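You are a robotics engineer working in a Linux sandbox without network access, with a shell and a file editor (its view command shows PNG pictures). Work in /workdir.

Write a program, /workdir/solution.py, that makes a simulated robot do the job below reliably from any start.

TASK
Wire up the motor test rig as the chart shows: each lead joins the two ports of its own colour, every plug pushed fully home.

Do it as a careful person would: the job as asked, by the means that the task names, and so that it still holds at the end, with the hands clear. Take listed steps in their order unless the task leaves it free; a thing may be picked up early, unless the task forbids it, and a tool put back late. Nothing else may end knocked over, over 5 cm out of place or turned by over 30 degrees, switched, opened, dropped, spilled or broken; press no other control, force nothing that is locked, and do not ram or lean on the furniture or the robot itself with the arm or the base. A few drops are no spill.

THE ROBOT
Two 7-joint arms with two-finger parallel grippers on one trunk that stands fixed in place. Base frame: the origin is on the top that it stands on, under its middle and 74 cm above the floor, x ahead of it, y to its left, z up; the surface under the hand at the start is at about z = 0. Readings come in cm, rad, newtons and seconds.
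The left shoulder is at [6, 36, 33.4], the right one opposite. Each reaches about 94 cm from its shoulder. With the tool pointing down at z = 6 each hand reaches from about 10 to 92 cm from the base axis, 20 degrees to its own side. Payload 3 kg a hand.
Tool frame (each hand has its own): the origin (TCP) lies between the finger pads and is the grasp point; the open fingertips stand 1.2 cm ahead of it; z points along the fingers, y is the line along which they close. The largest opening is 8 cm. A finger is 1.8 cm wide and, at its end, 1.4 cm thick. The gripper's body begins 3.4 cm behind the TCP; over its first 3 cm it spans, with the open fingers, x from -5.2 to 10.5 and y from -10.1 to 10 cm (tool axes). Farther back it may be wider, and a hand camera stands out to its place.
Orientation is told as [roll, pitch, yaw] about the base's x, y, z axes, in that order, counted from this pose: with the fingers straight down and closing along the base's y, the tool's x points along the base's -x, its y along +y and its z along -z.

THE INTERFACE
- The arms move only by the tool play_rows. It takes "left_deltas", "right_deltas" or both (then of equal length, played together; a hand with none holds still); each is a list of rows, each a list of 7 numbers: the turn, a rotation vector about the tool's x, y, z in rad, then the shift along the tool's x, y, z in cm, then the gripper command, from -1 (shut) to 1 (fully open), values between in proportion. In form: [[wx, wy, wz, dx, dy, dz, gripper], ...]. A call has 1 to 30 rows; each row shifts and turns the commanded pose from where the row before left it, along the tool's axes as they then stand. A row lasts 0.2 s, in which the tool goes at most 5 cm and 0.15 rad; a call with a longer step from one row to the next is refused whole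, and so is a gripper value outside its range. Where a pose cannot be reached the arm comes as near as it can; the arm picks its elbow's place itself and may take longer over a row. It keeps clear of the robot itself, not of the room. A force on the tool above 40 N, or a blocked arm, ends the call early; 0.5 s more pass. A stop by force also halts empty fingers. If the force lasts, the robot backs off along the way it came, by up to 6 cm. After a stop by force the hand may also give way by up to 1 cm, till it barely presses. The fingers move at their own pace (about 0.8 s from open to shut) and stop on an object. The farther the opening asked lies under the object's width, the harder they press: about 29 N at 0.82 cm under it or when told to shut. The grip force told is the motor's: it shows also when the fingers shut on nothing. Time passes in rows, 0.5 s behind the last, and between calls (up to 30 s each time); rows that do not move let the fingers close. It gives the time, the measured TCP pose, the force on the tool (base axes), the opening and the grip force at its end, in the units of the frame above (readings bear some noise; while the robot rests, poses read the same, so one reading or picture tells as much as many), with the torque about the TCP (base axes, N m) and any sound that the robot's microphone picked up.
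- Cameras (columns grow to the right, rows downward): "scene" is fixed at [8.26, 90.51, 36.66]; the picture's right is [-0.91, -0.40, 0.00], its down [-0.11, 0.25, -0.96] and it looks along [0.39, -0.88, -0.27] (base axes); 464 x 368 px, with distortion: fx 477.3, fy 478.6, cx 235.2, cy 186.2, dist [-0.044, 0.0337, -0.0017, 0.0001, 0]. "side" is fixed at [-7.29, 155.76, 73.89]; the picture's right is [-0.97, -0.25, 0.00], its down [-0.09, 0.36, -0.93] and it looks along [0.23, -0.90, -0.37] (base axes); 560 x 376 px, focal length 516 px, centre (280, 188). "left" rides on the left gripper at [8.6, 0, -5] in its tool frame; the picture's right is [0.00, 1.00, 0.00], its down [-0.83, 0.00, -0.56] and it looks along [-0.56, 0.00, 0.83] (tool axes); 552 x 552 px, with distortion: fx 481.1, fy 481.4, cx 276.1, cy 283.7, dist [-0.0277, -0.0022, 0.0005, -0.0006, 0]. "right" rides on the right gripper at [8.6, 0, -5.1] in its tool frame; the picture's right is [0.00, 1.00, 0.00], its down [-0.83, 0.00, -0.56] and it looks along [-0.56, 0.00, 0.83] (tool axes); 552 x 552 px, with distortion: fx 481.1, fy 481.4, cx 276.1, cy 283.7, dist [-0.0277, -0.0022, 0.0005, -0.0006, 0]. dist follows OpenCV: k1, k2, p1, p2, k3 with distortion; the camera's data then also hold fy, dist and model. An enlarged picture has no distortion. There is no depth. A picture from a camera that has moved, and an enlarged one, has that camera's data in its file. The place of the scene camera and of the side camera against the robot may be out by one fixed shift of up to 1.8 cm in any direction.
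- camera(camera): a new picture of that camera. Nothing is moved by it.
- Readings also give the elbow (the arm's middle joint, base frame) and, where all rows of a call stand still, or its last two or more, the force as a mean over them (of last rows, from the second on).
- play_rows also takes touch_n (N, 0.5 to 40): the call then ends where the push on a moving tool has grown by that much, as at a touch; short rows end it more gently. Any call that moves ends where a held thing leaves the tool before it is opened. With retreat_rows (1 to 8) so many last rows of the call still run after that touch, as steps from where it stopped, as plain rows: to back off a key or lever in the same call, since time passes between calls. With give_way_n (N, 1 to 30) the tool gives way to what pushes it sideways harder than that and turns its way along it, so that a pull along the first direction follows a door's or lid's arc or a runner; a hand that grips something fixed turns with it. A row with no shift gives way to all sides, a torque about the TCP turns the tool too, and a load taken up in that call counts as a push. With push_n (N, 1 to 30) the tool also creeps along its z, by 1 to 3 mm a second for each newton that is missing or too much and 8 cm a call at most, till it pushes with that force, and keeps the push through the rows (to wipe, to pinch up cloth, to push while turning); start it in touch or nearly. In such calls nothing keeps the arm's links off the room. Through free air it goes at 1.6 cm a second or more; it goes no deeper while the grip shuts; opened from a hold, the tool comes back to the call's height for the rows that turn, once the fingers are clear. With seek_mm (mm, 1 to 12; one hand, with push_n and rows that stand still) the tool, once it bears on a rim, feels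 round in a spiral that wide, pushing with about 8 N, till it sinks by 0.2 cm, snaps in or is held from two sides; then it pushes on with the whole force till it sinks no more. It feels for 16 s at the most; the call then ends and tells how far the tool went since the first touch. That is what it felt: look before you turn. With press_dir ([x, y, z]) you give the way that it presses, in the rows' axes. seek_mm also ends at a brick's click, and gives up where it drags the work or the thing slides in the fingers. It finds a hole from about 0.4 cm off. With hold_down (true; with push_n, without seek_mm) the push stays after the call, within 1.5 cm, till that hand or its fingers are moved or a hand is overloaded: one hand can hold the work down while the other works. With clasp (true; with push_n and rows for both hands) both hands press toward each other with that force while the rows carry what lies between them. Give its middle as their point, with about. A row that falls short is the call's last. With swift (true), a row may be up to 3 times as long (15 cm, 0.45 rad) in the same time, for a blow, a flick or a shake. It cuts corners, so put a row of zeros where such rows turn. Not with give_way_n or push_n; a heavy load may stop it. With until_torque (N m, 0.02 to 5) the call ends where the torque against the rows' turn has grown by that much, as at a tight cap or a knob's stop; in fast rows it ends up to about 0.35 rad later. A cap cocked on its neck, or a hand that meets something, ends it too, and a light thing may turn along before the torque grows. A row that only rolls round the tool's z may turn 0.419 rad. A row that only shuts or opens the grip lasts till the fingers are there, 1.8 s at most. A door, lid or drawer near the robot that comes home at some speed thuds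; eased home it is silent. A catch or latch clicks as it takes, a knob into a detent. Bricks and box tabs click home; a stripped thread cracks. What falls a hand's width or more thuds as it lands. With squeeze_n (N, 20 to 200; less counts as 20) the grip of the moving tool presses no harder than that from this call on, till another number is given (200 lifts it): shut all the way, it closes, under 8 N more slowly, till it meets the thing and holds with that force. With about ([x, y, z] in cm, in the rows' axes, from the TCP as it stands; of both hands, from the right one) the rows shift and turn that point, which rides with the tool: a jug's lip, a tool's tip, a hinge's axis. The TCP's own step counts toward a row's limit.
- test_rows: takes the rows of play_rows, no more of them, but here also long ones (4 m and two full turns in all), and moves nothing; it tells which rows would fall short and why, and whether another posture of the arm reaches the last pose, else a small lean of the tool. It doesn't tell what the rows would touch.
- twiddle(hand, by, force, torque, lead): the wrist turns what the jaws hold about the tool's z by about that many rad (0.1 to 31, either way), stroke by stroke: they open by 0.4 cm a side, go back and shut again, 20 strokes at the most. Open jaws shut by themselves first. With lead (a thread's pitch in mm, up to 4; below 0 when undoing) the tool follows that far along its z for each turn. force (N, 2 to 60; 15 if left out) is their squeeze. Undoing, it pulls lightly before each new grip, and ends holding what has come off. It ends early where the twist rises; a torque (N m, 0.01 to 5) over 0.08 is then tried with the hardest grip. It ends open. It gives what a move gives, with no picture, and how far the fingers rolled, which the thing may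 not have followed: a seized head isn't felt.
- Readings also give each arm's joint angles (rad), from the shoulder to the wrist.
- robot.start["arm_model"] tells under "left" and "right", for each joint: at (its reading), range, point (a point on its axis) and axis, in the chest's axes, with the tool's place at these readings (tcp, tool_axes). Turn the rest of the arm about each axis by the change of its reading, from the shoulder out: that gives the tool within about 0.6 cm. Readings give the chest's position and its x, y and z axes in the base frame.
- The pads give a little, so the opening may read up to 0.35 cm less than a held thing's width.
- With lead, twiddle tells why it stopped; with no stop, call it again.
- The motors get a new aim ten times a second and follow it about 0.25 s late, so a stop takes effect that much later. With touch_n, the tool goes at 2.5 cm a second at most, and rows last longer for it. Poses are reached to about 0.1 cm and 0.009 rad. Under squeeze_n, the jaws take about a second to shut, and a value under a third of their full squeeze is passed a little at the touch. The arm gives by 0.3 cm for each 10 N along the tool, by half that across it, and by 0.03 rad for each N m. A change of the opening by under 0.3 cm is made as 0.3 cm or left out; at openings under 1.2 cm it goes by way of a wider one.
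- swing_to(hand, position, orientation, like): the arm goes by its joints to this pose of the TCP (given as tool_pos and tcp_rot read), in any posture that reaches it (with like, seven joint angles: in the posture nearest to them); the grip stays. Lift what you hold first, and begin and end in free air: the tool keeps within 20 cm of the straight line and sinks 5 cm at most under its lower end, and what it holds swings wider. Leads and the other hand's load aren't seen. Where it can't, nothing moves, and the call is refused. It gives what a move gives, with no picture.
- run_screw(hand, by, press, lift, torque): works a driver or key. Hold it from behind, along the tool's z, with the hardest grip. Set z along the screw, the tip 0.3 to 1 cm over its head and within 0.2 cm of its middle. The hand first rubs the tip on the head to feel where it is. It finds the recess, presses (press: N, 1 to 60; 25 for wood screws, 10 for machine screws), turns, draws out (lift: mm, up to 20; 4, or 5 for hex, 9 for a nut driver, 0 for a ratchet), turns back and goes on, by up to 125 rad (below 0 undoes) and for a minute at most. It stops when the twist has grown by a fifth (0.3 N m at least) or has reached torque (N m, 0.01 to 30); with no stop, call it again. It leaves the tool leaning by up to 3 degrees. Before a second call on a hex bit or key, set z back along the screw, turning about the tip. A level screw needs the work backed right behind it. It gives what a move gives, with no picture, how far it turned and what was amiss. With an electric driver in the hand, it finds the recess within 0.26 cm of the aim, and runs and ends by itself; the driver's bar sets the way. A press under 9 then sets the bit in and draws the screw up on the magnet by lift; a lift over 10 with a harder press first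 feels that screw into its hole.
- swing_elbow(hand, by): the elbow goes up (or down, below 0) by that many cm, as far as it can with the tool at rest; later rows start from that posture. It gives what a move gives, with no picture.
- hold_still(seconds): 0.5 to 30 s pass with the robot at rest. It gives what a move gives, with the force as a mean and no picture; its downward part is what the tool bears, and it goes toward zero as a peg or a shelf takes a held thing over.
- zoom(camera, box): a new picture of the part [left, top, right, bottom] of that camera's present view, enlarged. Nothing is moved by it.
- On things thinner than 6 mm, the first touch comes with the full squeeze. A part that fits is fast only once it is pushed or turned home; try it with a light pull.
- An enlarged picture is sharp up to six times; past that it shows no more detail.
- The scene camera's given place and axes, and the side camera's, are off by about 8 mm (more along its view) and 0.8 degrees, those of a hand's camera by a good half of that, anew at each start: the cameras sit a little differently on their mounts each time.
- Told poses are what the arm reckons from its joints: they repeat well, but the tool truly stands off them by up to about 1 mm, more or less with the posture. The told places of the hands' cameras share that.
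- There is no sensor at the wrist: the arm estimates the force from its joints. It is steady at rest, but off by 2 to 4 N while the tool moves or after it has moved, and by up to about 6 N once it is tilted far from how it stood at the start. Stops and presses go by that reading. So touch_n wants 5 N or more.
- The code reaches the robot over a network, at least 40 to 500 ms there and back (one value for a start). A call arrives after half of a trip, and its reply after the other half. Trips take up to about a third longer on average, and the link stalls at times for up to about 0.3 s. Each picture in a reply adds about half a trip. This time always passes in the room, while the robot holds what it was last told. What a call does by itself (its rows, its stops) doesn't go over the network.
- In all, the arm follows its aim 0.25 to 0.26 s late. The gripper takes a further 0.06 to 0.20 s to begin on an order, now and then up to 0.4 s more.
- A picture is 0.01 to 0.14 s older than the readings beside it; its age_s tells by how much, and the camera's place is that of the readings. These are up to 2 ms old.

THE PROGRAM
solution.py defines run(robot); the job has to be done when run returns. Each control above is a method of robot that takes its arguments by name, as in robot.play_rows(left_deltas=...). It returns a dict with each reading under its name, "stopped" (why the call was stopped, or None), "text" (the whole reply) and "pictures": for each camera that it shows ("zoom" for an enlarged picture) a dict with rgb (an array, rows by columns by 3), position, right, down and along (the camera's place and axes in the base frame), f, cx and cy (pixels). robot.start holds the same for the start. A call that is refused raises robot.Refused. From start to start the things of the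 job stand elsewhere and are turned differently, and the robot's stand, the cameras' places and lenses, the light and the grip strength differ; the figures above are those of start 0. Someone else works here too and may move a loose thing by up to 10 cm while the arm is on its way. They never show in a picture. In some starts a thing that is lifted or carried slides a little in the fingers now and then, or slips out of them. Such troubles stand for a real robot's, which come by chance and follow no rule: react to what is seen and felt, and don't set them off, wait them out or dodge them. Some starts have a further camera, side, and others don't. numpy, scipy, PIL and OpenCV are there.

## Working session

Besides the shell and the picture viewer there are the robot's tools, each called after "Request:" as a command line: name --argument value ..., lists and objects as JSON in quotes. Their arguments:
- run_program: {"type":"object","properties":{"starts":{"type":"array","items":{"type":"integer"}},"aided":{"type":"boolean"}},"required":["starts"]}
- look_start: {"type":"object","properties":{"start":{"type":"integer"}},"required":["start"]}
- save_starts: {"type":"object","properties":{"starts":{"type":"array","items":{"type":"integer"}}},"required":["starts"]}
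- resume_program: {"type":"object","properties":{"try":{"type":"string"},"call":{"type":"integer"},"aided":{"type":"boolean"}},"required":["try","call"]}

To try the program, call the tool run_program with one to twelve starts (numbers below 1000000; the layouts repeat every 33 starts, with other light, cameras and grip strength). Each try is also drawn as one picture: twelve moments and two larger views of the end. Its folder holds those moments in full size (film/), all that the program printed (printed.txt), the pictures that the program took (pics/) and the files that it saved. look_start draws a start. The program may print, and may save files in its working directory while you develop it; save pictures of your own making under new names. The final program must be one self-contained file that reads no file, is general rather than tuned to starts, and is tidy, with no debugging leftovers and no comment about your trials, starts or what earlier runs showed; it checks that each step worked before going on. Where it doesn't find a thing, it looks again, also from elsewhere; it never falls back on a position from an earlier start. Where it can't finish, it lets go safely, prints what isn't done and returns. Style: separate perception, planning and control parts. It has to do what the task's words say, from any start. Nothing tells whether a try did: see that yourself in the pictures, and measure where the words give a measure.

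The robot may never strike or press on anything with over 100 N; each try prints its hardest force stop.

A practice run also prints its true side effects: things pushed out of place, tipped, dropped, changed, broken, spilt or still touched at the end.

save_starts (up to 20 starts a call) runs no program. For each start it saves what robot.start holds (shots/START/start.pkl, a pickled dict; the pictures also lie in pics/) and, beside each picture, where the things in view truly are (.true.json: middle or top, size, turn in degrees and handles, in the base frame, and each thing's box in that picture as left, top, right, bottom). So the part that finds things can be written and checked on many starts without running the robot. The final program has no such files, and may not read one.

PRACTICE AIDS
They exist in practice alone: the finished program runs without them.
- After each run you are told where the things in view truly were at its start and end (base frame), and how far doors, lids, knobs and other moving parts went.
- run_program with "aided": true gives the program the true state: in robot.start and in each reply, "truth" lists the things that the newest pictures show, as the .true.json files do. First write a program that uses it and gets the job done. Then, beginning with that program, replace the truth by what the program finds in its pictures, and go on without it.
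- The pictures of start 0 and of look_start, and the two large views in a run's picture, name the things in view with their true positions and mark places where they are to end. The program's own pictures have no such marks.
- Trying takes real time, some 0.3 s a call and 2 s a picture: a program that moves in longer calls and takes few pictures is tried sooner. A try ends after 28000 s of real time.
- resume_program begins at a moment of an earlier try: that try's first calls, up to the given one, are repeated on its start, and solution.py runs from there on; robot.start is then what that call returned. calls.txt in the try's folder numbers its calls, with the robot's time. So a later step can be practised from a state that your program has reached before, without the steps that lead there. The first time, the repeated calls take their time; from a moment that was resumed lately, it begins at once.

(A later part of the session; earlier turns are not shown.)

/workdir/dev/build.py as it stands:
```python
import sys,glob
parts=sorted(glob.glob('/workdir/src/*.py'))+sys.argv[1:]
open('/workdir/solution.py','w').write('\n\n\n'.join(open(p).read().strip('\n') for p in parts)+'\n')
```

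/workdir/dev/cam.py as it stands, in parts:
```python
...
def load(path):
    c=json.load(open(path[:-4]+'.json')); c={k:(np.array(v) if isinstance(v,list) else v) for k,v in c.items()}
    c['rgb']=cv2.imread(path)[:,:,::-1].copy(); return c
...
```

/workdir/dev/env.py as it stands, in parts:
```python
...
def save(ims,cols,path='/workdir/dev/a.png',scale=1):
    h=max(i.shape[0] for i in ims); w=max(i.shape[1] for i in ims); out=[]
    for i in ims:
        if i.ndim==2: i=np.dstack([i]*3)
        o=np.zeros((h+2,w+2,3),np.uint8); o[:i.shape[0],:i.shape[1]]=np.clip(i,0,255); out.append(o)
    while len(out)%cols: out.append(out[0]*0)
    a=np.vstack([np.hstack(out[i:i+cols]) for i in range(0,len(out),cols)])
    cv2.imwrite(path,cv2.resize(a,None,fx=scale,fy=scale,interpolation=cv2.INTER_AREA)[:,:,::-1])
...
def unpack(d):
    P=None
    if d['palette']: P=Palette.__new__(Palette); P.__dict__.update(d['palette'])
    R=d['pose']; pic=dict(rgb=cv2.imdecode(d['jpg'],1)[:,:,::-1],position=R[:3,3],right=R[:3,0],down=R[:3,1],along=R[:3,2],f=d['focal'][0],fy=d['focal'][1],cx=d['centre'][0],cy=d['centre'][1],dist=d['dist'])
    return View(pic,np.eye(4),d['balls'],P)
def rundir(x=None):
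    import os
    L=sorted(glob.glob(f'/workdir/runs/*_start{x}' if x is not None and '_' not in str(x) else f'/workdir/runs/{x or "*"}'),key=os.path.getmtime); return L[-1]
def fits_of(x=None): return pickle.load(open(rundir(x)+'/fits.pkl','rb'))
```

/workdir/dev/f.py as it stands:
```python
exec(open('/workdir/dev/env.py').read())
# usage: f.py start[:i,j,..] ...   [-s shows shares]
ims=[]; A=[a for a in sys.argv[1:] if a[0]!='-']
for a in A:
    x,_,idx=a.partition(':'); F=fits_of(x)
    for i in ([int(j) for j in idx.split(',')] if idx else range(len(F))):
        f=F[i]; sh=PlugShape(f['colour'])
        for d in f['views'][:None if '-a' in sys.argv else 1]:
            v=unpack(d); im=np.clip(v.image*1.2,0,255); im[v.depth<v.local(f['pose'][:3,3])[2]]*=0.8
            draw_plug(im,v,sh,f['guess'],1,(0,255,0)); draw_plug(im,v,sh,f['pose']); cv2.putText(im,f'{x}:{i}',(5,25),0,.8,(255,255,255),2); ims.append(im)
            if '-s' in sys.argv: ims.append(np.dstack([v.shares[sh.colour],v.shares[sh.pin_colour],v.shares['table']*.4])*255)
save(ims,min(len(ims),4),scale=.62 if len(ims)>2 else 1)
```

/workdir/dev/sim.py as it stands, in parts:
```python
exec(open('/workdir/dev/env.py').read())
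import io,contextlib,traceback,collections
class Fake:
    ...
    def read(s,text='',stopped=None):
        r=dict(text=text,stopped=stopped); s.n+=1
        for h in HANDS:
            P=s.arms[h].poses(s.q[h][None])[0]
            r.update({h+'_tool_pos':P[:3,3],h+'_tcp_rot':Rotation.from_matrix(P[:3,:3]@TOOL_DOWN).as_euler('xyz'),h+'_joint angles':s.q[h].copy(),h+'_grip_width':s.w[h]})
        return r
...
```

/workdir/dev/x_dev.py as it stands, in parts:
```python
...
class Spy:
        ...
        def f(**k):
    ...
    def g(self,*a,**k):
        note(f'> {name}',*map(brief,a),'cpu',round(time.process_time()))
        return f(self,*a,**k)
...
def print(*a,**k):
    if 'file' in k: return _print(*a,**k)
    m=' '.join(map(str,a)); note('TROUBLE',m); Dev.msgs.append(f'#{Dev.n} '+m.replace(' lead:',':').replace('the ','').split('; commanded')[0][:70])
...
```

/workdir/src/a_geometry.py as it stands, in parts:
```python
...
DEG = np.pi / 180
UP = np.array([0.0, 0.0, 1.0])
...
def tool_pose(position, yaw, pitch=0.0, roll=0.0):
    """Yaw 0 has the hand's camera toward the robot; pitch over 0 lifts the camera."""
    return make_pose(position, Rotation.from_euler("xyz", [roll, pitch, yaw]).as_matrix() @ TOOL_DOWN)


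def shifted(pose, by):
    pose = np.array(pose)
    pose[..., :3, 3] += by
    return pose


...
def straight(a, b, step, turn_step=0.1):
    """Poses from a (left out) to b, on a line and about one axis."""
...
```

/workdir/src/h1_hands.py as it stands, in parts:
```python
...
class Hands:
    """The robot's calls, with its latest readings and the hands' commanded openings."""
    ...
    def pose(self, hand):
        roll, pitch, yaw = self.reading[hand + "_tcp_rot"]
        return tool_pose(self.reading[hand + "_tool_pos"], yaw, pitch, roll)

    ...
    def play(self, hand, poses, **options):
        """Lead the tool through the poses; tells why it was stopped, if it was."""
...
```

```bash
cd /workdir && sed -n '/#15[5-9] /,/#180 /p' runs/036_start3/log.txt | cut -c1-210 | head -50; grep -n '^ *166\b' runs/036_start3/calls.txt | cut -c1-600
```

```text
   #155 t302 play l [ 26.65 -16.1   27.78] [-11 -26 -45] w 3.01 F [ 1. -0.  0.]   
   #156 t303 play l [ 25.8  -13.88  32.16] [-11 -26 -45] w 3.01 F [1. 0. 0.]   
   #157 t306 swin l [43.13 18.28 40.13] [  9  -6 -75] w 3.01 F [1. 1. 1.]   
   #158 t308 swin l [36.98 36.97 44.06] [  0   0 -90] w 3.01 F [ 0.  0. -0.]   
> measure_hold right . cpu 25
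   #159 zoom {'camera': 'right', 'box': [165, 303, 383, 521]}
   fit 16 yellow [ 27.87 -17.29  27.56] slope -28 moved [ 0.06  0.07 -0.09] [0.07 0.  ] fits [0.84] | err [ 0.17 -0.09 -0.14] 64
> plug_in right yellow>1 cpu 25
> lay_down right yellow>1 . cpu 25
   #160 t311 swin r [ 29.41 -20.85  27.08] [37 16 47] w 1.06 F [ 0. -2.  1.]   
   #161 t314 swin r [ 29.98 -23.15  25.48] [ 24 -12 127] w 1.06 F [-1. -1.  1.]   
   #162 t316 swin r [ 30.47 -24.94  23.89] [  12  -20 -158] w 1.06 F [-3. -1.  1.]   
   #163 t317 swin r [ 30.66 -25.36  23.44] [   9  -22 -137] w 1.06 F [-2. -0.  1.]   
   #164 t323 play r [37.79 -5.59 10.39] [   0   -4 -135] w 1.06 F [ 0. -1.  1.]   
> push_home right . cpu 26
   #165 t324 play r [37.8  -5.68  7.23] [   0   -4 -135] w 1.06 F [ 1. -1.  4.]   
   #166 t329 play r [37.75 -5.62  5.53] [   0   -4 -135] w 1.01 F [-2. -1.  5.] {'push_n': 30, 'seek_mm': 4} it sank and bears again, or is held from two sides 
   #167 t330 play r [37.75 -5.62  8.94] [   0   -4 -135] w 1.01 F [ 1. -2. -1.]   
> measure_hold right . cpu 26
   #168 zoom {'camera': 'right', 'box': [163, 301, 384, 522]}
   fit 17 yellow [37.7  -5.77  7.33] slope -88 moved [-0.09  0.08 -0.2 ] [ 0.04 -0.01] fits [0.88] | err [ 0.   -0.17  0.03] 1
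   #169 t332 play r [37.87 -5.5   7.01] [   0   -6 -135] w 1.01 F [-1. -2.  2.]   
   #170 t336 play r [37.82 -5.51  5.73] [   0   -7 -135] w 1.01 F [-3. -3.  5.] {'push_n': 30, 'seek_mm': 4} it sank and bears again, or is held from two sides 
   #171 t338 play r [37.88 -5.48  9.12] [   0   -7 -135] w 1.01 F [-0. -1.  0.]   
> measure_hold right . cpu 26
   #172 zoom {'camera': 'right', 'box': [162, 309, 385, 532]}
   fit 18 yellow [37.8  -5.7   7.55] slope -89 moved [-0.01  0.11 -0.03] [ 0.01 -0.  ] fits [0.86] | err [ 0.   -0.2  -0.05] 2
   #173 t340 play r [37.93 -5.54  7.04] [   0   -7 -147] w 1.01 F [-1. -1.  2.]   
   #174 t343 play r [37.97 -5.45  5.85] [   0   -7 -147] w 1.03 F [-2. -2.  6.] {'push_n': 30, 'seek_mm': 4} it sank and bears again, or is held from two sides 
   #175 t344 play r [37.98 -5.5   9.28] [   0   -7 -147] w 1.03 F [-1. -1.  0.]   
> measure_hold right . cpu 26
   #176 zoom {'camera': 'right', 'box': [162, 310, 385, 533]}
   fit 19 yellow [37.79 -5.73  7.74] slope -88 moved [-0.05  0.09 -0.03] [-0.03 -0.  ] fits [0.84] | err [-0.11 -0.13 -0.06] 4
   #177 t347 play r [37.93 -5.39  6.99] [   0   -5 -123] w 1.03 F [-0. -0.  2.]   
   #178 t351 play r [37.82 -5.4   5.79] [   0   -6 -123] w 1.03 F [-2. -3.  6.] {'push_n': 30, 'seek_mm': 4} it sank and bears again, or is held from two sides 
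   #179 t352 play r [37.85 -5.34  9.21] [   0   -6 -123] w 1.03 F [ 0. -2.  1.]   
TROUBLE yellow lead: the plug did not snap in
> recover cpu 26
> set_down left cpu 26
> set_down right cpu 26
   #180 t355 play r [37.81 -5.36 24.72] [   0   -6 -123] w 1.03 F [-1. -2.  1.]   
166:166 328.7 s play_rows
```

```bash
cd /workdir && sed -n '/#744 /,/#768 /p' runs/036_start2/log.txt | cut -c1-210 | head -50
```

```text
   #744 t1458 play l [27.38  2.72 15.99] [40 56 78] w 1.07 F [-4.  4.  1.]   
   #745 t1459 play r [25.03  1.33 15.87] [ -7 -20  34] w 2.99 F [-1.  0. -0.]   
   #746 t1460 play r [23.22  0.91 20.5 ] [ -7 -20  34] w 2.99 F [ 0. -1.  1.]   
   #747 t1463 swin r [ 26.86 -13.3   26.73] [-38  20  65] w 2.99 F [-1.  0. -0.]   
   #748 t1465 swin r [ 32.86 -29.45  36.99] [ 4 37 89] w 2.99 F [-1.  1. -1.]   
   #749 t1467 swin r [ 37.01 -37.04  44.01] [ 0  0 90] w 2.99 F [-1.  0.  0.]   
> measure_hold left . cpu 88
   #750 zoom {'camera': 'left', 'box': [159, 322, 376, 540]}
   fit 92 red [26.44  1.93 15.34] slope -23 moved [-0.02 -0.09 -0.02] [ 0.05 -0.  ] fits [0.86] | err [ 0.24  0.03 -0.06] 67
> plug_in left red>7 cpu 88
   #751 t1469 swin l [32.76  5.1  12.69] [16  9 52] w 1.07 F [-2.  2. -0.]   
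   #752 t1471 swin l [36.01  6.77  9.95] [ 0 -3 45] w 1.07 F [-2. -0.  0.]   
> push_home left . cpu 88
   #753 t1472 play l [36.25  6.85  6.82] [ 0 -3 45] w 1.07 F [-0.  1.  2.]   
   #754 t1476 play l [36.22  6.93  5.33] [ 0 -3 45] w 1.05 F [-1.  1.  1.] {'push_n': 30, 'seek_mm': 4} it sank and bears again, or is held from two sides 
   #755 t1478 play l [36.21  6.9   8.72] [ 0 -3 45] w 1.04 F [-2. -2. -2.]   
> measure_hold left . cpu 88
   #756 zoom {'camera': 'left', 'box': [158, 322, 376, 540]}
   fit 93 red [36.3   6.87  7.41] slope -89 moved [ 0.04 -0.09 -0.06] [0.02 0.  ] fits [0.81] | err [ 0.1  -0.03  0.01] 1
   #757 t1480 play l [36.23  6.87  6.77] [ 0 -4 45] w 1.04 F [-0. -0.  0.]   
   #758 t1484 play l [36.17  6.89  5.24] [ 0 -4 45] w 1.04 F [-2.  1.  4.] {'push_n': 30, 'seek_mm': 4} it sank and bears again, or is held from two sides 
   #759 t1486 play l [36.19  6.92  8.57] [ 0 -4 45] w 1.04 F [-1. -1. -0.]   
> measure_hold left . cpu 89
   #760 zoom {'camera': 'left', 'box': [157, 322, 377, 542]}
   fit 94 red [36.27  6.91  7.33] slope -89 moved [ 0.01 -0.07 -0.07] [ 0.01 -0.  ] fits [0.84] | err [0.07 0.01 0.03] 0
   #761 t1487 play l [36.19  6.86  6.74] [ 0 -5 33] w 1.04 F [-1. -1.  0.]   
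   #762 t1491 play l [36.17  6.88  5.2 ] [ 0 -5 33] w 1.04 F [-3.  1.  6.] {'push_n': 30, 'seek_mm': 4} it sank and bears again, or is held from two sides 
   #763 t1492 play l [36.16  6.87  8.55] [ 0 -5 33] w 1.04 F [-1. -0.  0.]   
> measure_hold left . cpu 89
   #764 zoom {'camera': 'left', 'box': [157, 324, 377, 545]}
   fit 95 red [36.25  6.82  7.33] slope -89 moved [ 0.01 -0.1  -0.03] [ 0.01 -0.  ] fits [0.87] | err [0.05 0.02 0.03] 0
   #765 t1495 play l [36.28  6.83  6.67] [ 0 -5 57] w 1.04 F [-1.  0.  1.]   
   #766 t1500 play l [36.18  6.82  5.15] [ 0 -6 57] w 1.04 F [-1.  2.  4.] {'push_n': 30, 'seek_mm': 4} it sank and bears again, or is held from two sides 
   #767 t1502 play l [36.21  6.85  8.62] [ 0 -6 57] w 1.04 F [-0.  0. -2.]   
TROUBLE red lead: the plug did not snap in
> recover cpu 89
> set_down right cpu 89
> set_down left cpu 89
   #768 t1503 play l [34.38  8.44  8.6 ] [ 0 -6 57] w 1.04 F [-1.  0.  1.]   
```

```bash
cd /workdir && grep -A3 -e '#239 ' -e '#243 ' runs/036_start0/log.txt | grep fit | cut -c1-100; grep -A4 -e '#204 ' -e '#208 ' runs/036_start1/log.txt | grep fit | cut -c1-100;  grep -A4 -e '#119 ' -e '#123 ' runs/036_start2/log.txt | grep fit | cut -c1-100; grep -A4 -e '#268 ' -e '#272 ' runs/036_start3/log.txt | grep fit | cut -c1-100
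```

```text
   fit 23 yellow [37.69 -5.5   7.37] slope -89 moved [-0.28 -0.12 -0.31] [-0.  0.] fits [0.81] | err
   fit 24 yellow [37.72 -5.62  7.52] slope -89 moved [-0.07 -0.11 -0.06] [-0.  0.] fits [0.79] | err
   fit 10 orange [34.87  0.29  7.26] slope -83 moved [-0.09  0.02 -0.09] [0.12 0.  ] fits [0.79] | e
   fit 11 orange [34.78  0.26  7.41] slope -80 moved [ 0.02  0.02 -0.03] [ 0.17 -0.  ] fits [0.75] |
   fit 31 yellow [37.98  0.5   7.77] slope -80 moved [0.19 0.05 0.02] [0.17 0.  ] fits [0.3] | err [
   fit 32 yellow [37.36  0.25  7.49] slope -88 moved [-0.13  0.06 -0.1 ] [0.04 0.  ] fits [0.24] | e
```

```bash
cd /workdir && cat > dev/g.py <<'EOF'
exec(open('/workdir/dev/env.py').read())
# usage: g.py start:i,j ... raw views of fits, no overlay
ims=[]
for a in sys.argv[1:]:
    x,_,idx=a.partition(':'); F=fits_of(x)
    for i in [int(j) for j in idx.split(',')]:
        v=unpack(F[i]['views'][0]); im=np.clip(v.image*1.2,0,255); cv2.putText(im,f'{x}:{i}',(5,25),0,.8,(255,255,255),2); ims.append(im)
save(ims,min(len(ims),4),scale=.62 if len(ims)>2 else 1)
EOF
python3 dev/g.py 3:17,18,31,32 2:93,94,10,11 0:23,24
```

```text
(no output)
```

View /workdir/dev/a.png

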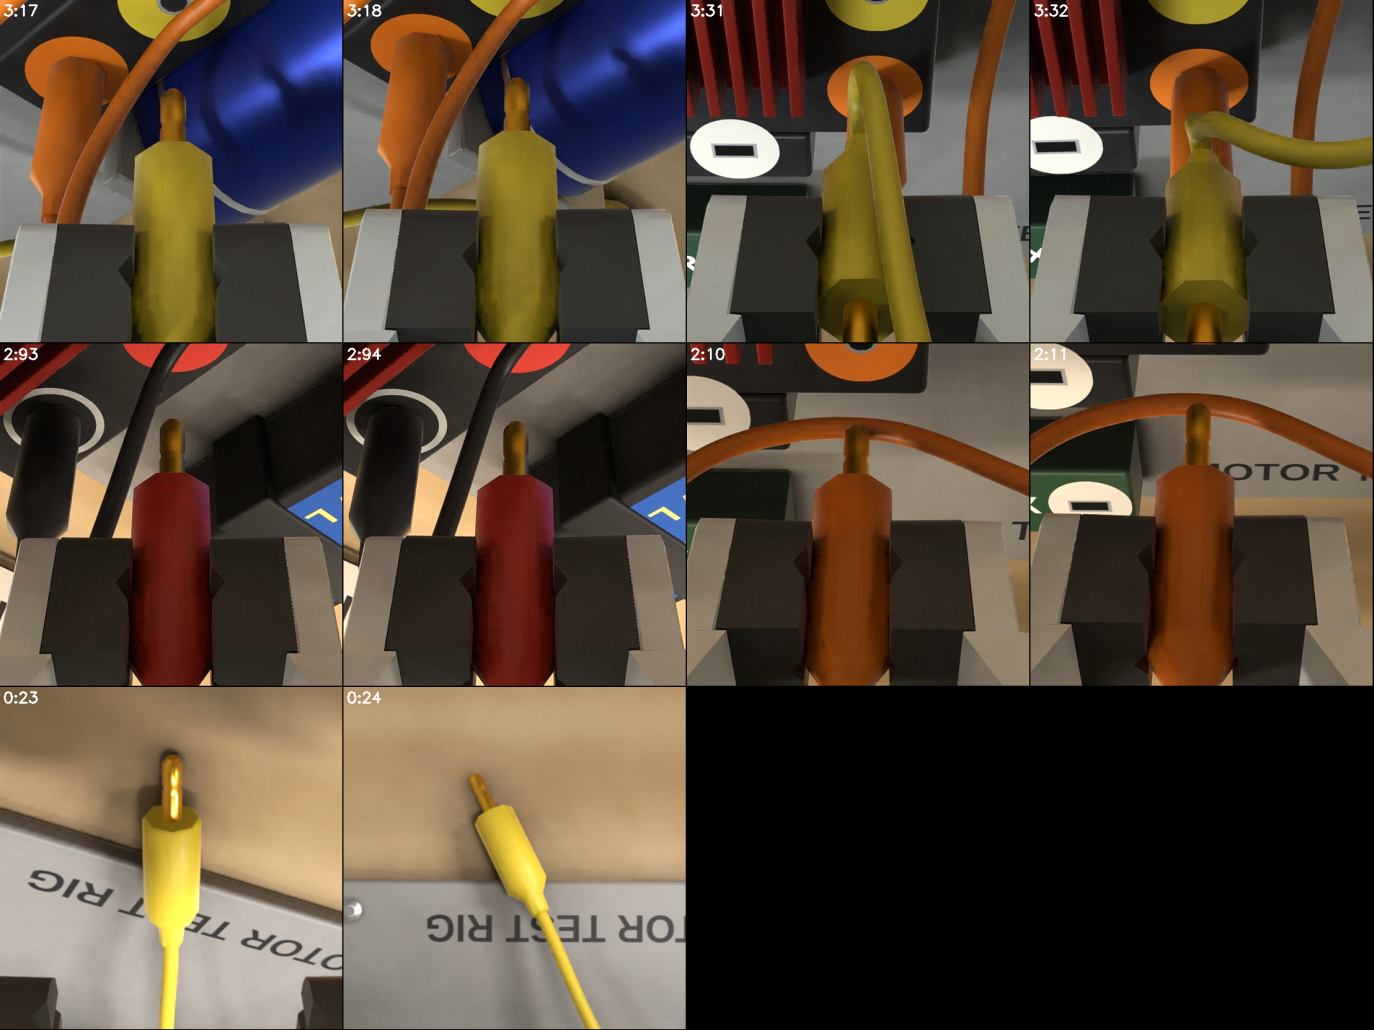

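```bash
cd /workdir && cat > dev/p.py <<'EOF'
exec(open('/workdir/dev/env.py').read())
ims=[]
idx=[int(i) for i in sys.argv[1].split(',')]
for x in sys.argv[2:]:
    rigs,V,seated=pickle.load(open(rundir(x)+'/ports.pkl','rb'))
    for i in idx:
        v=unpack(V[i-9]); im=np.clip(v.image*1.2,0,255); cv2.putText(im,f'{x}:{i}',(5,25),0,.8,(255,255,255),2); ims.append(im)
save(ims,min(len(ims),4),scale=.62)
EOF
python3 dev/p.py 1,2,7,8 0 1 2 3
```

```text
(no output)
```

View /workdir/dev/a.png

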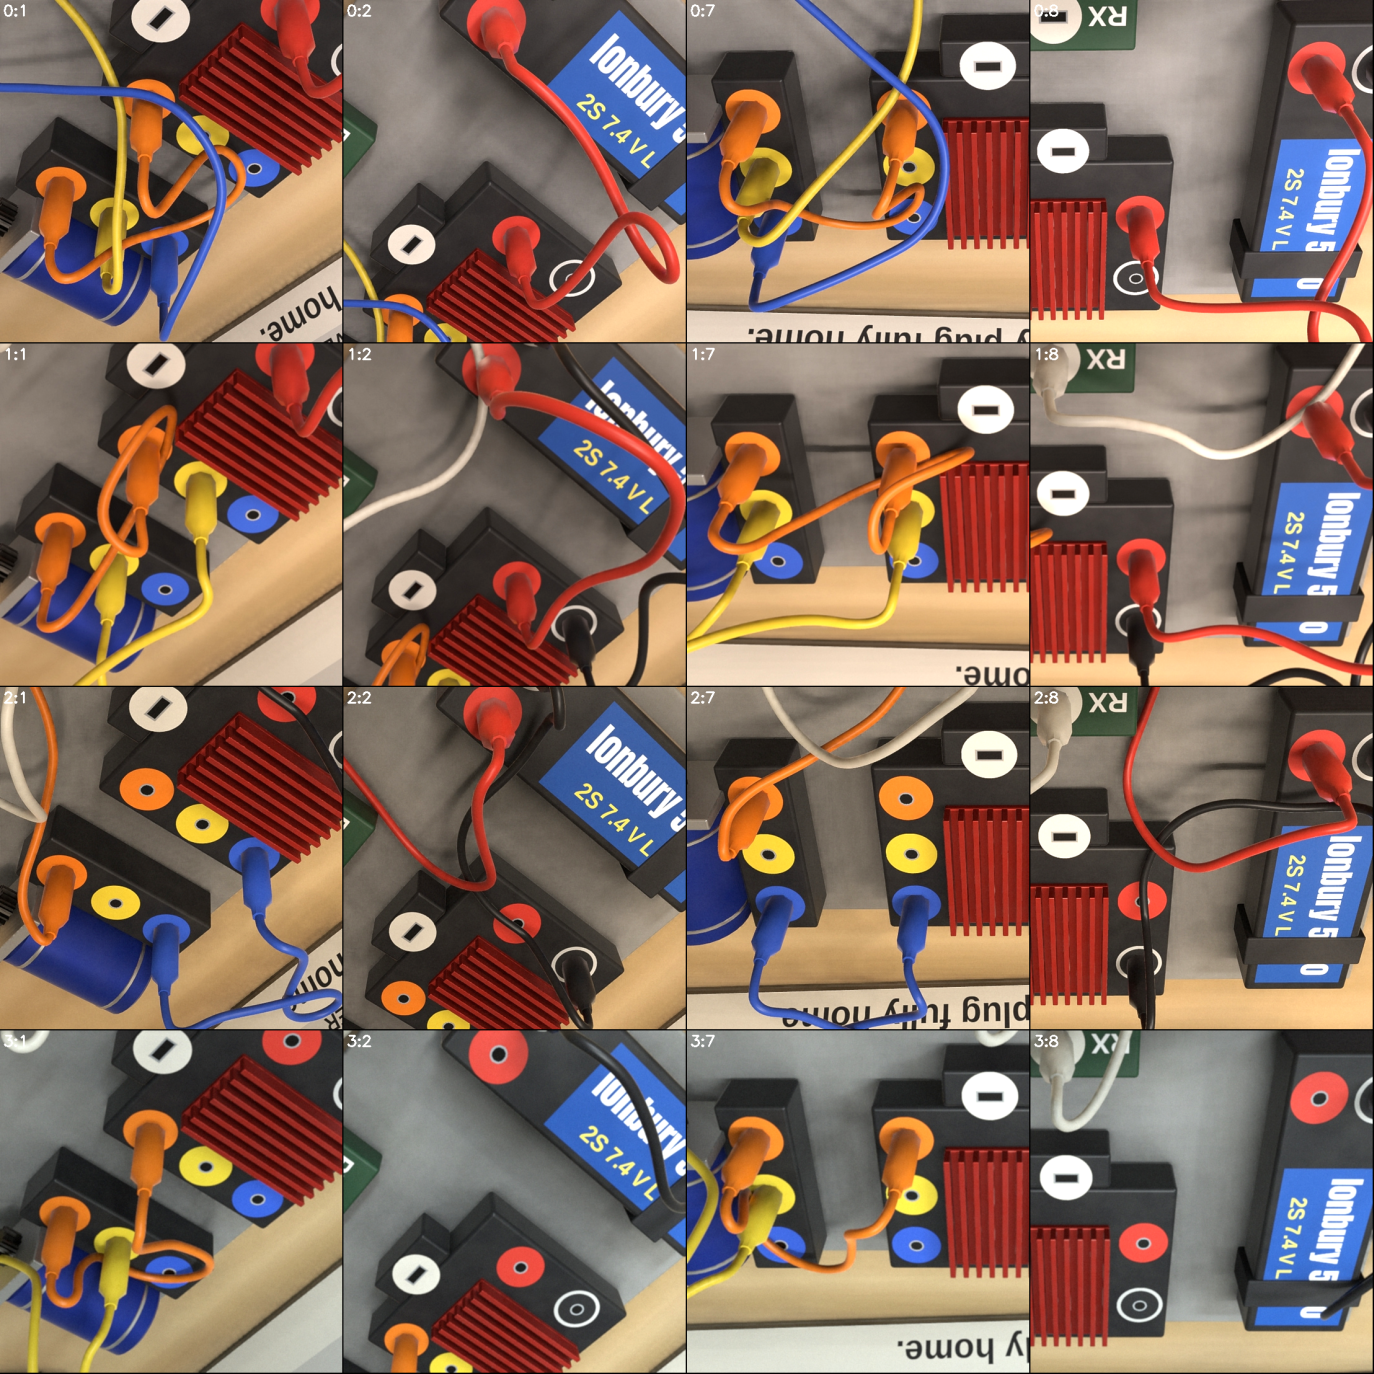

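```bash
cd /workdir && for s in 0 1 2 3; do echo "== $s"; sed -n '/> connect white/,/> connect black/p' runs/036_start$s/log.txt | grep -e blade -e push_n -e '^> connect' -e TROUBLE -e '^> hand_over' -e '^> push_home' -e snap | cut -c1-150 | sed "s/{'push_n': 30, 'seek_mm': 4}//" | awk '/^> connect/{printf "\n%s",$3; next} /blade/{printf " b(%s %s)",$2,$3; next} /^> /{printf " %s",substr($2,1,4); next} {printf "\n     %s",$0}' | cut -c1-170; done | head -90
```

```text
== 0

white>9 b(12 0.64) b(27 0.47) hand b(-18 0.38) push
        #403 t674 play l [27.3   3.58  5.07] [  0  -1 -75] w 1.06 F [ 1. -1.  3.]  it sank and bears again, or is held from two b(12 0.19)
        #407 t694 play l [27.03  3.71  4.86] [ -1   2 -75] w 1.06 F [-4.  2.  9.]    b(-30 0.26)
        #411 t715 play l [27.24  2.76  4.51] [  0   0 -89] w 1.06 F [1. 0. 8.]    b(-48 0.39)
        #415 t736 play l [27.08  3.56  4.56] [  0  -1 -64] w 1.06 F [ 2. -4.  7.]   
     TROUBLE white lead: the plug did not snap in
white>9 b(-90 0.18)
     TROUBLE white lead: the grasp missed
white>9
     TROUBLE white lead: no plug can be taken where it lies
     TROUBLE white lead: the grasp missed
black>11
== 1

white>9 b(9 0.73) b(-12 0.86) hand b(6 0.81) push
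        #425 t725 play r [27.09  2.27  5.29] [ -1  -6 124] w 1.04 F [ 5. -2.  9.]    b(-33 0.8)
        #429 t746 play r [27.7   2.68  5.14] [ 0 -7 93] w 1.06 F [ 4. -1.  7.]    b(0 0.72)
        #433 t768 play r [27.74  2.2   4.08] [-4 -7 80] w 1.07 F [-0. -1.  9.]  it sank and bears again, or is held from two si b(21 0.85)
        #437 t790 play r [27.92  2.92  4.76] [  0  -7 125] w 1.07 F [1. 3. 7.]   
     TROUBLE white lead: the plug did not snap in
white>9 b(48 0.96) b(-75 0.84) hand b(-3 0.82) push
        #484 t886 play l [27.17  3.33  4.13] [  0   0 -19] w 1.06 F [-1.  2.  2.]  it sank and bears again, or is held from two
white>8 b(9 0.88)
     TROUBLE white lead: the left arm would not swing (it found no way there; nothing moved)
white>8 b(9 0.87)
     TROUBLE white lead: the left arm would not swing (it found no way there; nothing moved)
white>8 b(9 0.87)
     TROUBLE white lead: the left arm would not swing (it found no way there; nothing moved)
black>11
== 2

white>9 b(-3 0.68) b(18 0.57) hand b(6 0.42) push
        #449 t828 play l [27.08  3.09  5.29] [  0  -1 134] w 1.05 F [3. 2. 9.]    b(-45 0.79)
        #453 t850 play l [27.76  3.76  5.17] [ 0 -1 89] w 1.04 F [-6. -2.  9.]    b(-66 0.13)
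        #457 t871 play l [27.35  2.9   4.98] [ 0 -1 78] w 1.05 F [-0.  4.  7.]    b(-63 0.39)
        #461 t882 play l [27.71  2.86  4.86] [  1  -3 102] w 1.05 F [-1.  0.  4.]  it sank and bears again, or is held from two
     TROUBLE white lead: the plug did not snap in
white>9 b(15 0.87) b(6 0.68) hand b(0 0.71) push
        #506 t988 play r [27.13  3.45  5.06] [  1  -2 -26] w 1.05 F [0. 7. 8.]    b(-12 0.35)
        #510 t1009 play r [26.92  3.64  4.96] [ -1  -3 -26] w 1.05 F [ 4.  1. 10.]    b(-57 0.14)
        #514 t1031 play r [28.21  3.88  4.22] [  0  -6 -43] w 1.04 F [-1.  5. 18.]   
     TROUBLE white lead: the right hand did not get there (out of reach)
white>9 b(15 0.93) b(15 0.74) hand b(-12 0.42) push
        #559 t1127 play l [27.35  3.22  4.62] [   0    1 -107] w 1.04 F [-2.  2.  1.]  it sank and bears again, or is held from
white>8 b(6 0.79)
     TROUBLE white lead: the left hand did not get there (out of reach)
     TROUBLE the left hand did not get there (out of reach)
white>8
     TROUBLE white lead: no plug can be taken where it lies
black>11
== 3

white>9 b(3 0.73) b(15 0.57) hand b(-9 0.53) push
        #438 t902 play l [27.16  2.44  5.27] [  1   1 -91] w 1.03 F [16. -1.  6.]   
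     TROUBLE white lead: the left hand did not get there (out of reach)
white>9 b(18 0.86) b(18 0.71) hand b(3 0.88) push
        #482 t994 play r [27.45  3.23  4.18] [  0   2 -42] w 1.1 F [-2. -1.  2.]  it sank and bears again, or is held from two 
white>8 b(24 0.91) b(27 0.57) hand b(-6 0.22) push
        #526 t1090 play r [33.21  3.03  5.42] [  1   0 115] w 1.03 F [ 8. -0.  5.]    b(39 0.28)
        #530 t1111 play r [33.11  3.64  5.57] [  0 -11 119] w 1.03 F [1. 0. 7.]    b(81 0.04)
        #534 t1133 play r [32.9   3.72  5.57] [  0 -11 106] w 1.03 F [-0. -4.  9.]    b(81 0.32)
        #538 t1155 play r [33.01  3.75  5.52] [  0 -11 132] w 1.03 F [-3. -2. 10.]   
     TROUBLE white lead: the plug did not snap in
white>8
     TROUBLE white lead: no plug can be taken where it lies push
        #569 t1218 play r [27.48  3.34  4.33] [ 0  0 45] w 1.08 F [ 0. -1.  4.]  it sank and bears again, or is held from two s
white>8
     TROUBLE white lead: no plug can be taken where it lies
black>11
```

```bash
cd /workdir && for s in 0 1 2 3; do echo -n "$s: "; python3 - $s <<'EOF'
exec(open('/workdir/dev/env.py').read())
F=fits_of(sys.argv[1]); print([(i,[c for c in f['caller'] if c in('measure_hold','hand_over','choose_pick','pick_up','push_home')][-1][:4],round(float(f['fits'][0]),2)) for i,f in enumerate(F) if f['colour']=='white'])
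EOF
done | tr -d "' "
```

```text
0:[(49,choo,0.88),(50,pick,0.54),(51,pick,0.51),(52,hand,0.23),(53,meas,0.37),(54,meas,0.28),(55,meas,0.48),(56,meas,0.71),(57,choo,0.36),(58,pick,0.9),(59,pick,0.89)]
1:[(47,choo,0.86),(48,pick,0.9),(49,pick,0.89),(50,hand,0.76),(51,meas,0.77),(52,meas,0.27),(53,meas,0.18),(54,meas,0.15),(55,choo,0.88),(56,pick,0.59),(57,pick,0.53),(58,hand,0.27),(59,meas,0.22),(60,choo,0.83),(61,choo,0.82),(62,choo,0.83)]
2:[(46,choo,0.89),(47,pick,0.57),(48,pick,0.54),(49,hand,0.64),(50,meas,0.65),(51,meas,0.45),(52,meas,0.27),(53,meas,0.04),(54,choo,0.87),(55,pick,0.76),(56,pick,0.74),(57,hand,0.52),(58,meas,0.75),(59,meas,0.38),(60,meas,0.27),(61,choo,0.9),(62,pick,0.77),(63,pick,0.75),(64,hand,0.5),(65,meas,0.6),(66,choo,0.84),(67,pick,0.58),(68,pick,0.61)]
3:[(48,choo,0.89),(49,pick,0.55),(50,pick,0.55),(51,hand,0.26),(52,meas,0.21),(53,choo,0.89),(54,pick,0.7),(55,pick,0.65),(56,hand,0.41),(57,meas,0.64),(58,choo,0.67),(59,pick,0.72),(60,pick,0.68),(61,hand,0.3),(62,meas,0.29),(63,meas,0.57),(64,meas,0.3),(65,meas,0.24)]
```

```bash
cd /workdir && python3 dev/f.py 0:50,52,53,54 1:51,52,59 2:47,50,51 3:51,52,62,64 2:58,65
```

```text
(no output)
```

View /workdir/dev/a.png

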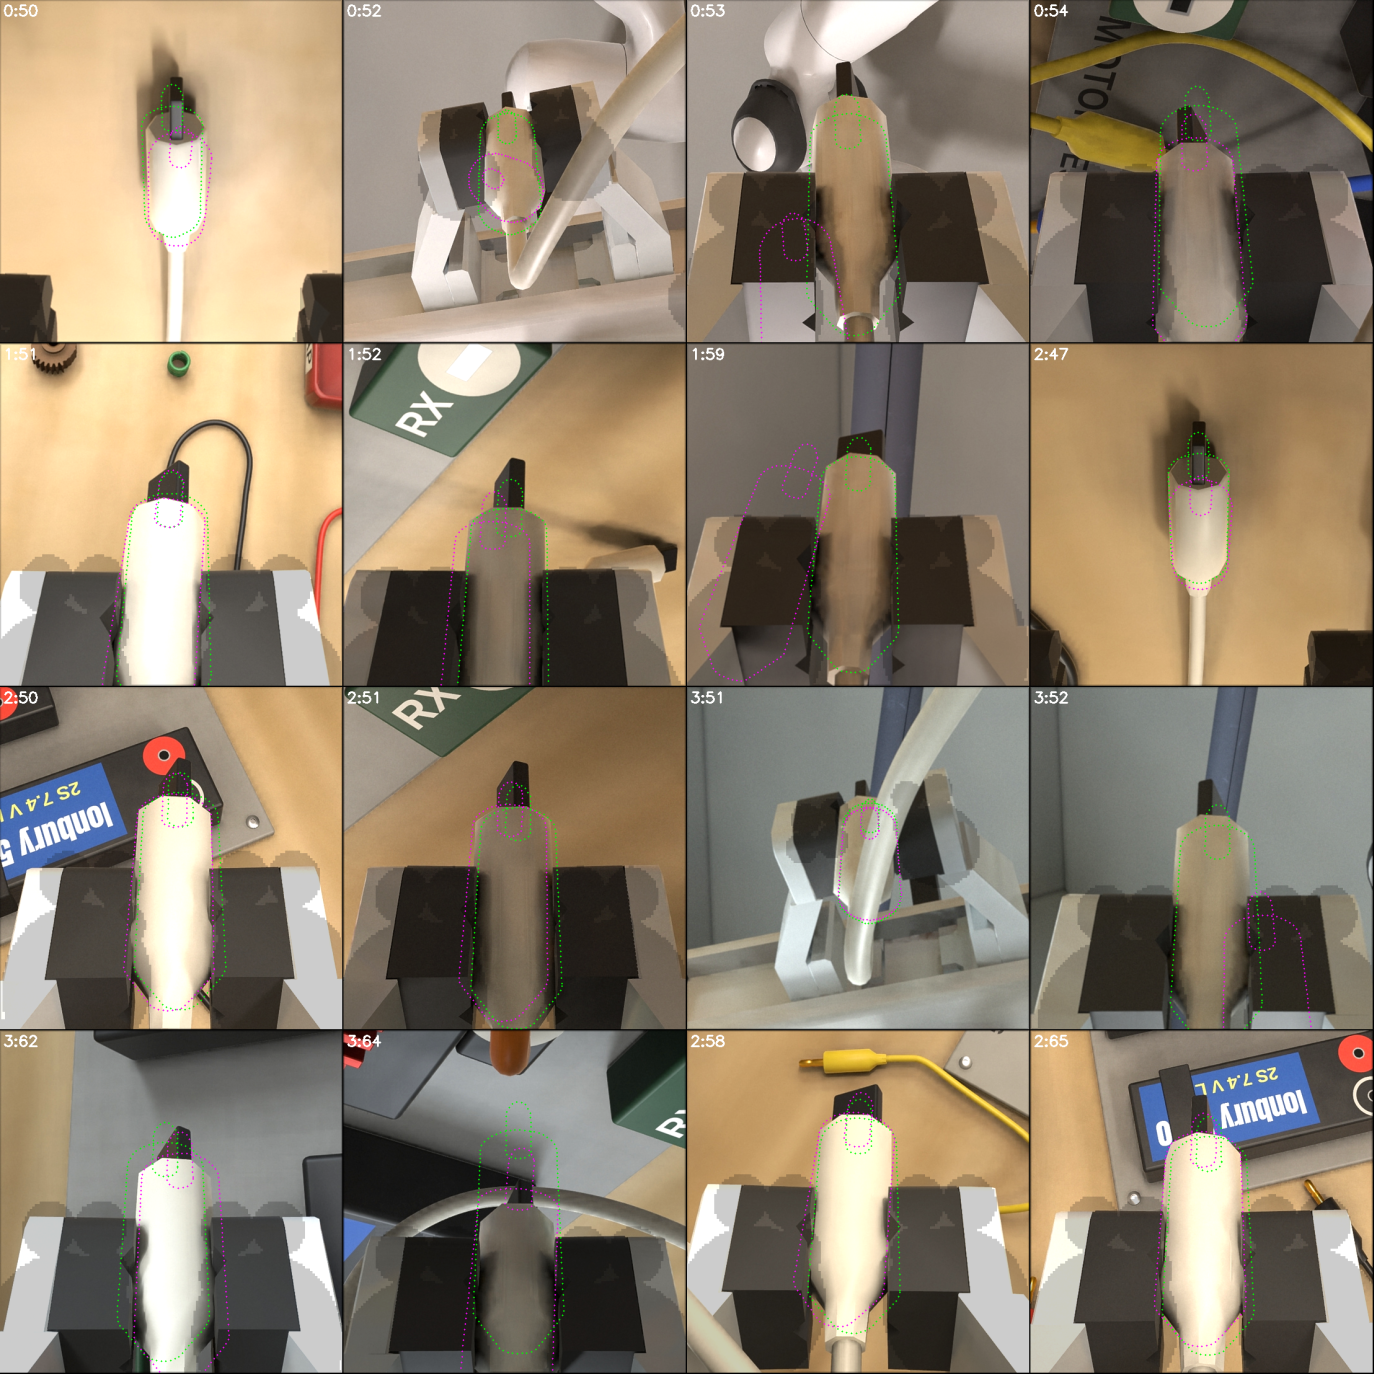

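```bash
cd /workdir && cat dev/x_pop.py; cat dev/b.sh; sed -n '/#481 /,/#488 /p' runs/036_start1/log.txt | cut -c1-200; python3 - <<'EOF'
exec(open('/workdir/dev/env.py').read())
F=fits_of(1); 
for i in (52,53,59):
  for t in F[i]['views'][0]['truth']:
    if 'white' in t['name']: print(i,{k:v for k,v in t.items() if k!='box'})
EOF
```

```text
def run(robot):
    H=Hands(robot); H.opening['left']=0
    ims=[]; P=H.pose('left')
    for up in (0,.3,.8,1.5,3,6):
        s=H.play('left',straight(H.pose('left'),shifted(P,up*UP),1.0))
        ims.append(robot.zoom(camera='left',box=[176,300,376,500])['pictures']['zoom']['rgb'])
        print(H.pose('left')[2,3],H.force('left'),H.width('left'),H.reading['left_grasp_force'],(s or '')[:50])
    cv2.imwrite('pop.jpg',cv2.resize(np.vstack([np.hstack(ims[i:i+3]) for i in (0,3)])[:,:,::-1],None,fx=.6,fy=.6,interpolation=cv2.INTER_AREA))
#!/bin/bash
cd /workdir; python3 dev/build.py dev/x_dev.py dev/${1:-x_t1}.py; python3 -c "import ast;ast.parse(open('solution.py').read())"
   #481 t868 swin l [23.75 23.93 22.55] [ 37  17 -12] w 1.04 F [-3.  2.  1.]   
   #482 t874 play l [27.43  3.21  9.52] [  0   0 -17] w 1.04 F [-0.  3.  1.]   
> push_home left . cpu 61
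   #483 t875 play l [27.36  3.21  5.82] [  0   0 -17] w 1.04 F [-0.  1.  1.]   
   #484 t886 play l [27.17  3.33  4.13] [  0   0 -19] w 1.06 F [-1.  2.  2.] {'push_n': 30, 'seek_mm': 4} it sank and bears again, or is held from two sides heard: snap
   #485 t887 play l [27.17  3.33  4.13] [  0   0 -19] w 1.66 F [-1.  2.  2.]   
   #486 t888 play l [27.1   3.34  6.42] [  0   0 -19] w 1.66 F [ 0.  2. -1.]   
   #487 t890 play l [27.13  3.34  6.41] [  0   0 -19] w 6.03 F [-0.  3. -1.]   
   #488 t891 play l [27.1   3.37 12.44] [  0   0 -19] w 6.03 F [-1.  2. -0.]   
52 {'name': 'white lead', 'centre': [26.0, 8.5, 7.6], 'corners': [[19.9, 9.8, 1.9], [26.8, 2.4, 9.6], [28.8, 10.1, 9.4], [27.4, 11.4, 6.5]], 'top_z': 11.7}
53 {'name': 'white lead', 'centre': [27.4, 8.0, 7.1], 'corners': [[20.8, 9.3, 1.8], [27.5, 2.6, 9.6], [30.6, 9.4, 8.4], [28.9, 10.5, 5.6]], 'top_z': 11.7}
59 {'name': 'white lead', 'centre': [23.2, 6.6, 21.4], 'corners': [[18.9, 8.9, 28.0], [24.9, 4.8, 21.9], [24.9, 4.8, 21.9], [20.5, 9.3, 28.7]], 'top_z': 28.7}
```

```bash
cd /workdir && cat > dev/x_e1.py <<'EOF'
def run(robot):
    H=Hands(robot); h='left'; H.opening[h]=0
    def P(dx,dy,tw,z): return tool_pose((27.17+dx,3.33+dy,z),(-19+tw)*DEG)
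    def probe(dx,dy,tw):
        H.play(h,straight(H.pose(h),P(dx,dy,tw,5.7),1.0))
        H.play(h,straight(H.pose(h),P(dx,dy,tw,5.5),1.0))
        s=H.play(h,straight(H.pose(h),P(dx,dy,tw,4.55),0.1),touch_n=7)
        p=H.pose(h)[:3,3]-(27.17,3.33,0)
        print(f'({dx},{dy},{tw}):{p[0]:.2f},{p[1]:.2f},z{p[2]:.2f}',end=' ')
        H.play(h,straight(H.pose(h),shifted(H.pose(h),(5.8-p[2])*UP),0.5))
    probe(0,0,0)
    for d in (.06,-.06,.12,-.12,.2,-.2): probe(d,0,0)
    print()
    for d in (.06,-.06,.12,-.12,.2,-.2): probe(0,d,0)
    print()
    for t in (6,-6,12,-12,18,-18,25,-25): probe(0,0,t)
    print(); probe(0,0,0)
    im=robot.zoom(camera=h,box=[176,300,376,500])['pictures']['zoom']['rgb']
EOF
python3 dev/build.py dev/x_e1.py
```

```text
(no output)
```

Request:
resume_program --try "036_start1" --call 483

```text
start 1: the program ran to its end; ended at 966 s after 89 calls; force stops 0; side effects: white lead b is still touched; white lead is still touched; picture: runs/037_start1/film.png
truly, at the start (base frame, cm): red lead middle [42.9, 31.4, 0.3]; red plug middle [40.0, 24.0, 0.6], turned 177.0 degrees; red plug middle [44.4, 23.6, 0.6], turned 177.0 degrees; black lead middle [33.9, 35.1, 0.3]; black plug middle [31.3, 27.6, 0.6], turned 178.0 degrees; black plug middle [35.7, 27.4, 0.6], turned 179.0 degrees; blue lead middle [46.0, -26.4, 0.3]; blue plug middle [40.6, -20.5, 0.6], turned -151.0 degrees; blue plug middle [44.6, -18.6, 0.6], turned -152.0 degrees; yellow lead middle [34.2, -24.7, 0.3]; yellow plug middle [31.9, -17.0, 0.6], turned -178.0 degrees; yellow plug middle [36.3, -17.0, 0.6], turned -178.0 degrees; orange lead middle [13.0, -16.0, 0.3]; orange plug middle [14.7, -8.3, 0.6], turned 153.0 degrees; orange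 plug middle [18.6, -10.4, 0.6], turned 153.0 degrees; white lead middle [10.3, 18.0, 0.3]
truly, at the end (base frame, cm): red lead middle [42.9, 31.4, 0.3]; red plug middle [40.0, 24.0, 0.6], turned 177.0 degrees; red plug middle [44.4, 23.6, 0.6], turned 177.0 degrees; black lead middle [33.9, 35.1, 0.3]; black plug middle [31.3, 27.6, 0.6], turned 178.0 degrees; black plug middle [35.7, 27.4, 0.6], turned 179.0 degrees; blue lead middle [38.7, -26.1, 0.9]; blue plug middle [30.0, -20.1, 0.6], turned 70.0 degrees; blue plug middle [34.1, -32.0, 0.9], turned 76.0 degrees; yellow lead middle [37.4, -4.7, 9.6]; yellow plug middle [37.7, 0.3, 3.7], turned 154.0 degrees; yellow plug middle [37.7, -5.6, 3.7], turned 60.0 degrees; orange lead middle [34.9, -0.8, 5.6]; orange plug middle [34.9, 0.3, 4.0], turned 1.0 degrees; orange plug middle [34.9, -5.6, 3.7], turned 91.0 degrees; white lead middle [26.5, 9.5, 3.9]
(0,0,0):-0.05,-0.03,z5.73 (0.06,0,0):0.17,-0.03,z5.34 (-0.06,0,0):-0.04,-0.06,z5.54 (0.12,0,0):0.12,-0.03,z5.39 (-0.12,0,0):-0.06,0.01,z5.73 (0.2,0,0):0.24,-0.02,z5.55 (-0.2,0,0):-0.17,0.03,z5.71 
(0,0.06,0):0.04,0.07,z5.70 (0,-0.06,0):0.01,-0.03,z5.67 (0,0.12,0):-0.02,0.11,z5.70 (0,-0.12,0):0.00,-0.14,z5.71 (0,0.2,0):-0.01,0.20,z5.69 (0,-0.2,0):0.05,-0.24,z5.68 
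(0,0,6):-0.01,0.00,z5.67 (0,0,-6):-0.01,-0.04,z5.67 (0,0,12):0.00,0.04,z5.65 (0,0,-12):0.09,-0.01,z5.64 (0,0,18):-0.01,-0.01,z5.63 (0,0,-18):0.04,-0.02,z5.63 (0,0,25):0.01,-0.03,z5.61 (0,0,-25):-0.03,-0.03,z5.62 
(0,0,0):-0.03,-0.07,z5.64
```

```bash
cd /workdir && cat > dev/x_e1.py <<'EOF'
def run(robot):
    H=Hands(robot); h='left'; H.opening[h]=0
    def P(dx,dy,tw,z): return tool_pose((27.17+dx,3.33+dy,z),(-19+tw)*DEG)
    def F(): return H.reading[h+'_ft_force'][2]
    H.play(h,straight(H.pose(h),P(.55,0,0,5.8),1.0))
    zc=None
    for z in np.arange(5.7,4.6,-.15):
        H.play(h,straight(H.pose(h),P(.55,0,0,z),1.0)); print(f'{z:.2f}>{H.pose(h)[2,3]:.2f},{F():.0f}',end=' ')
        if F()>8: zc=z; break
    print()
    def probe(dx,dy,tw):
        H.play(h,straight(H.pose(h),shifted(H.pose(h),(5.9-H.pose(h)[2,3])*UP),0.5))
        H.play(h,straight(H.pose(h),P(dx,dy,tw,5.8),1.0))
        s=H.play(h,straight(H.pose(h),P(dx,dy,tw,zc),0.25))
        p=H.pose(h)[:3,3]-(27.17,3.33,0)
        print(f'({dx},{dy},{tw}):{p[0]:.2f},{p[1]:.2f},z{p[2]:.2f},F{F():.0f}',end=' ')
    probe(0,0,0)
    for d in (.08,-.08,.16,-.16,.25,-.25): probe(d,0,0)
    print()
    for d in (.08,-.08,.16,-.16,.25,-.25): probe(0,d,0)
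    print()
    for t in (7,-7,14,-14,21,-21): probe(0,0,t)
    print(); probe(0,0,0)
    im=robot.zoom(camera=h,box=[176,300,376,500])['pictures']['zoom']['rgb']
EOF
python3 dev/build.py dev/x_e1.py
```

```text
(no output)
```

Request:
resume_program --try "036_start1" --call 483

```text
start 1: the program ran to its end; ended at 933 s after 64 calls; force stops 0; side effects: white lead b is still touched; white lead is still touched; picture: runs/038_start1/film.png
truly, at the start (base frame, cm): red lead middle [42.9, 31.4, 0.3]; red plug middle [40.0, 24.0, 0.6], turned 177.0 degrees; red plug middle [44.4, 23.6, 0.6], turned 177.0 degrees; black lead middle [33.9, 35.1, 0.3]; black plug middle [31.3, 27.6, 0.6], turned 178.0 degrees; black plug middle [35.7, 27.4, 0.6], turned 179.0 degrees; blue lead middle [46.0, -26.4, 0.3]; blue plug middle [40.6, -20.5, 0.6], turned -151.0 degrees; blue plug middle [44.6, -18.6, 0.6], turned -152.0 degrees; yellow lead middle [34.2, -24.7, 0.3]; yellow plug middle [31.9, -17.0, 0.6], turned -178.0 degrees; yellow plug middle [36.3, -17.0, 0.6], turned -178.0 degrees; orange lead middle [13.0, -16.0, 0.3]; orange plug middle [14.7, -8.3, 0.6], turned 153.0 degrees; orange plug middle [18.6, -10.4, 0.6], turned 153.0 degrees; white lead middle [10.3, 18.0, 0.3]
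truly, at the end (base frame, cm): red lead middle [42.9, 31.4, 0.3]; red plug middle [40.0, 24.0, 0.6], turned 177.0 degrees; red plug middle [44.4, 23.6, 0.6], turned 177.0 degrees; black lead middle [33.9, 35.1, 0.3]; black plug middle [31.3, 27.6, 0.6], turned 178.0 degrees; black plug middle [35.7, 27.4, 0.6], turned 179.0 degrees; blue lead middle [38.7, -26.1, 0.9]; blue plug middle [30.0, -20.1, 0.6], turned 70.0 degrees; blue plug middle [34.1, -32.0, 0.9], turned 76.0 degrees; yellow lead middle [37.4, -4.7, 9.6]; yellow plug middle [37.7, 0.3, 3.7], turned 154.0 degrees; yellow plug middle [37.7, -5.6, 3.7], turned 60.0 degrees; orange lead middle [34.9, -0.8, 5.6]; orange plug middle [34.9, 0.3, 4.0], turned 1.0 degrees; orange plug middle [34.9, -5.6, 3.7], turned 91.0 degrees; white lead middle [26.6, 10.9, 5.0]
5.70>5.78,4 5.55>5.78,12 
(0,0,0):0.05,0.00,z5.74,F12 (0.08,0,0):-0.03,0.00,z5.72,F13 (-0.08,0,0):-0.04,-0.02,z5.72,F8 (0.16,0,0):0.14,0.03,z5.71,F5 (-0.16,0,0):-0.12,0.02,z5.71,F4 (0.25,0,0):0.19,-0.06,z5.71,F9 (-0.25,0,0):-0.27,-0.04,z5.56,F3 
(0,0.08,0):0.01,0.05,z5.73,F6 (0,-0.08,0):0.04,-0.10,z5.72,F4 (0,0.16,0):0.02,0.15,z5.71,F9 (0,-0.16,0):-0.03,-0.15,z5.72,F6 (0,0.25,0):0.03,0.23,z5.72,F7 (0,-0.25,0):0.04,-0.22,z5.73,F5 
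(0,0,7):0.01,-0.04,z5.70,F3 (0,0,-7):-0.06,0.05,z5.64,F1 (0,0,14):-0.02,0.02,z5.62,F1 (0,0,-14):-0.02,-0.03,z5.59,F2 (0,0,21):0.02,0.01,z5.65,F5 (0,0,-21):-0.03,0.00,z5.63,F2 
(0,0,0):0.05,0.03,z5.62,F2
```

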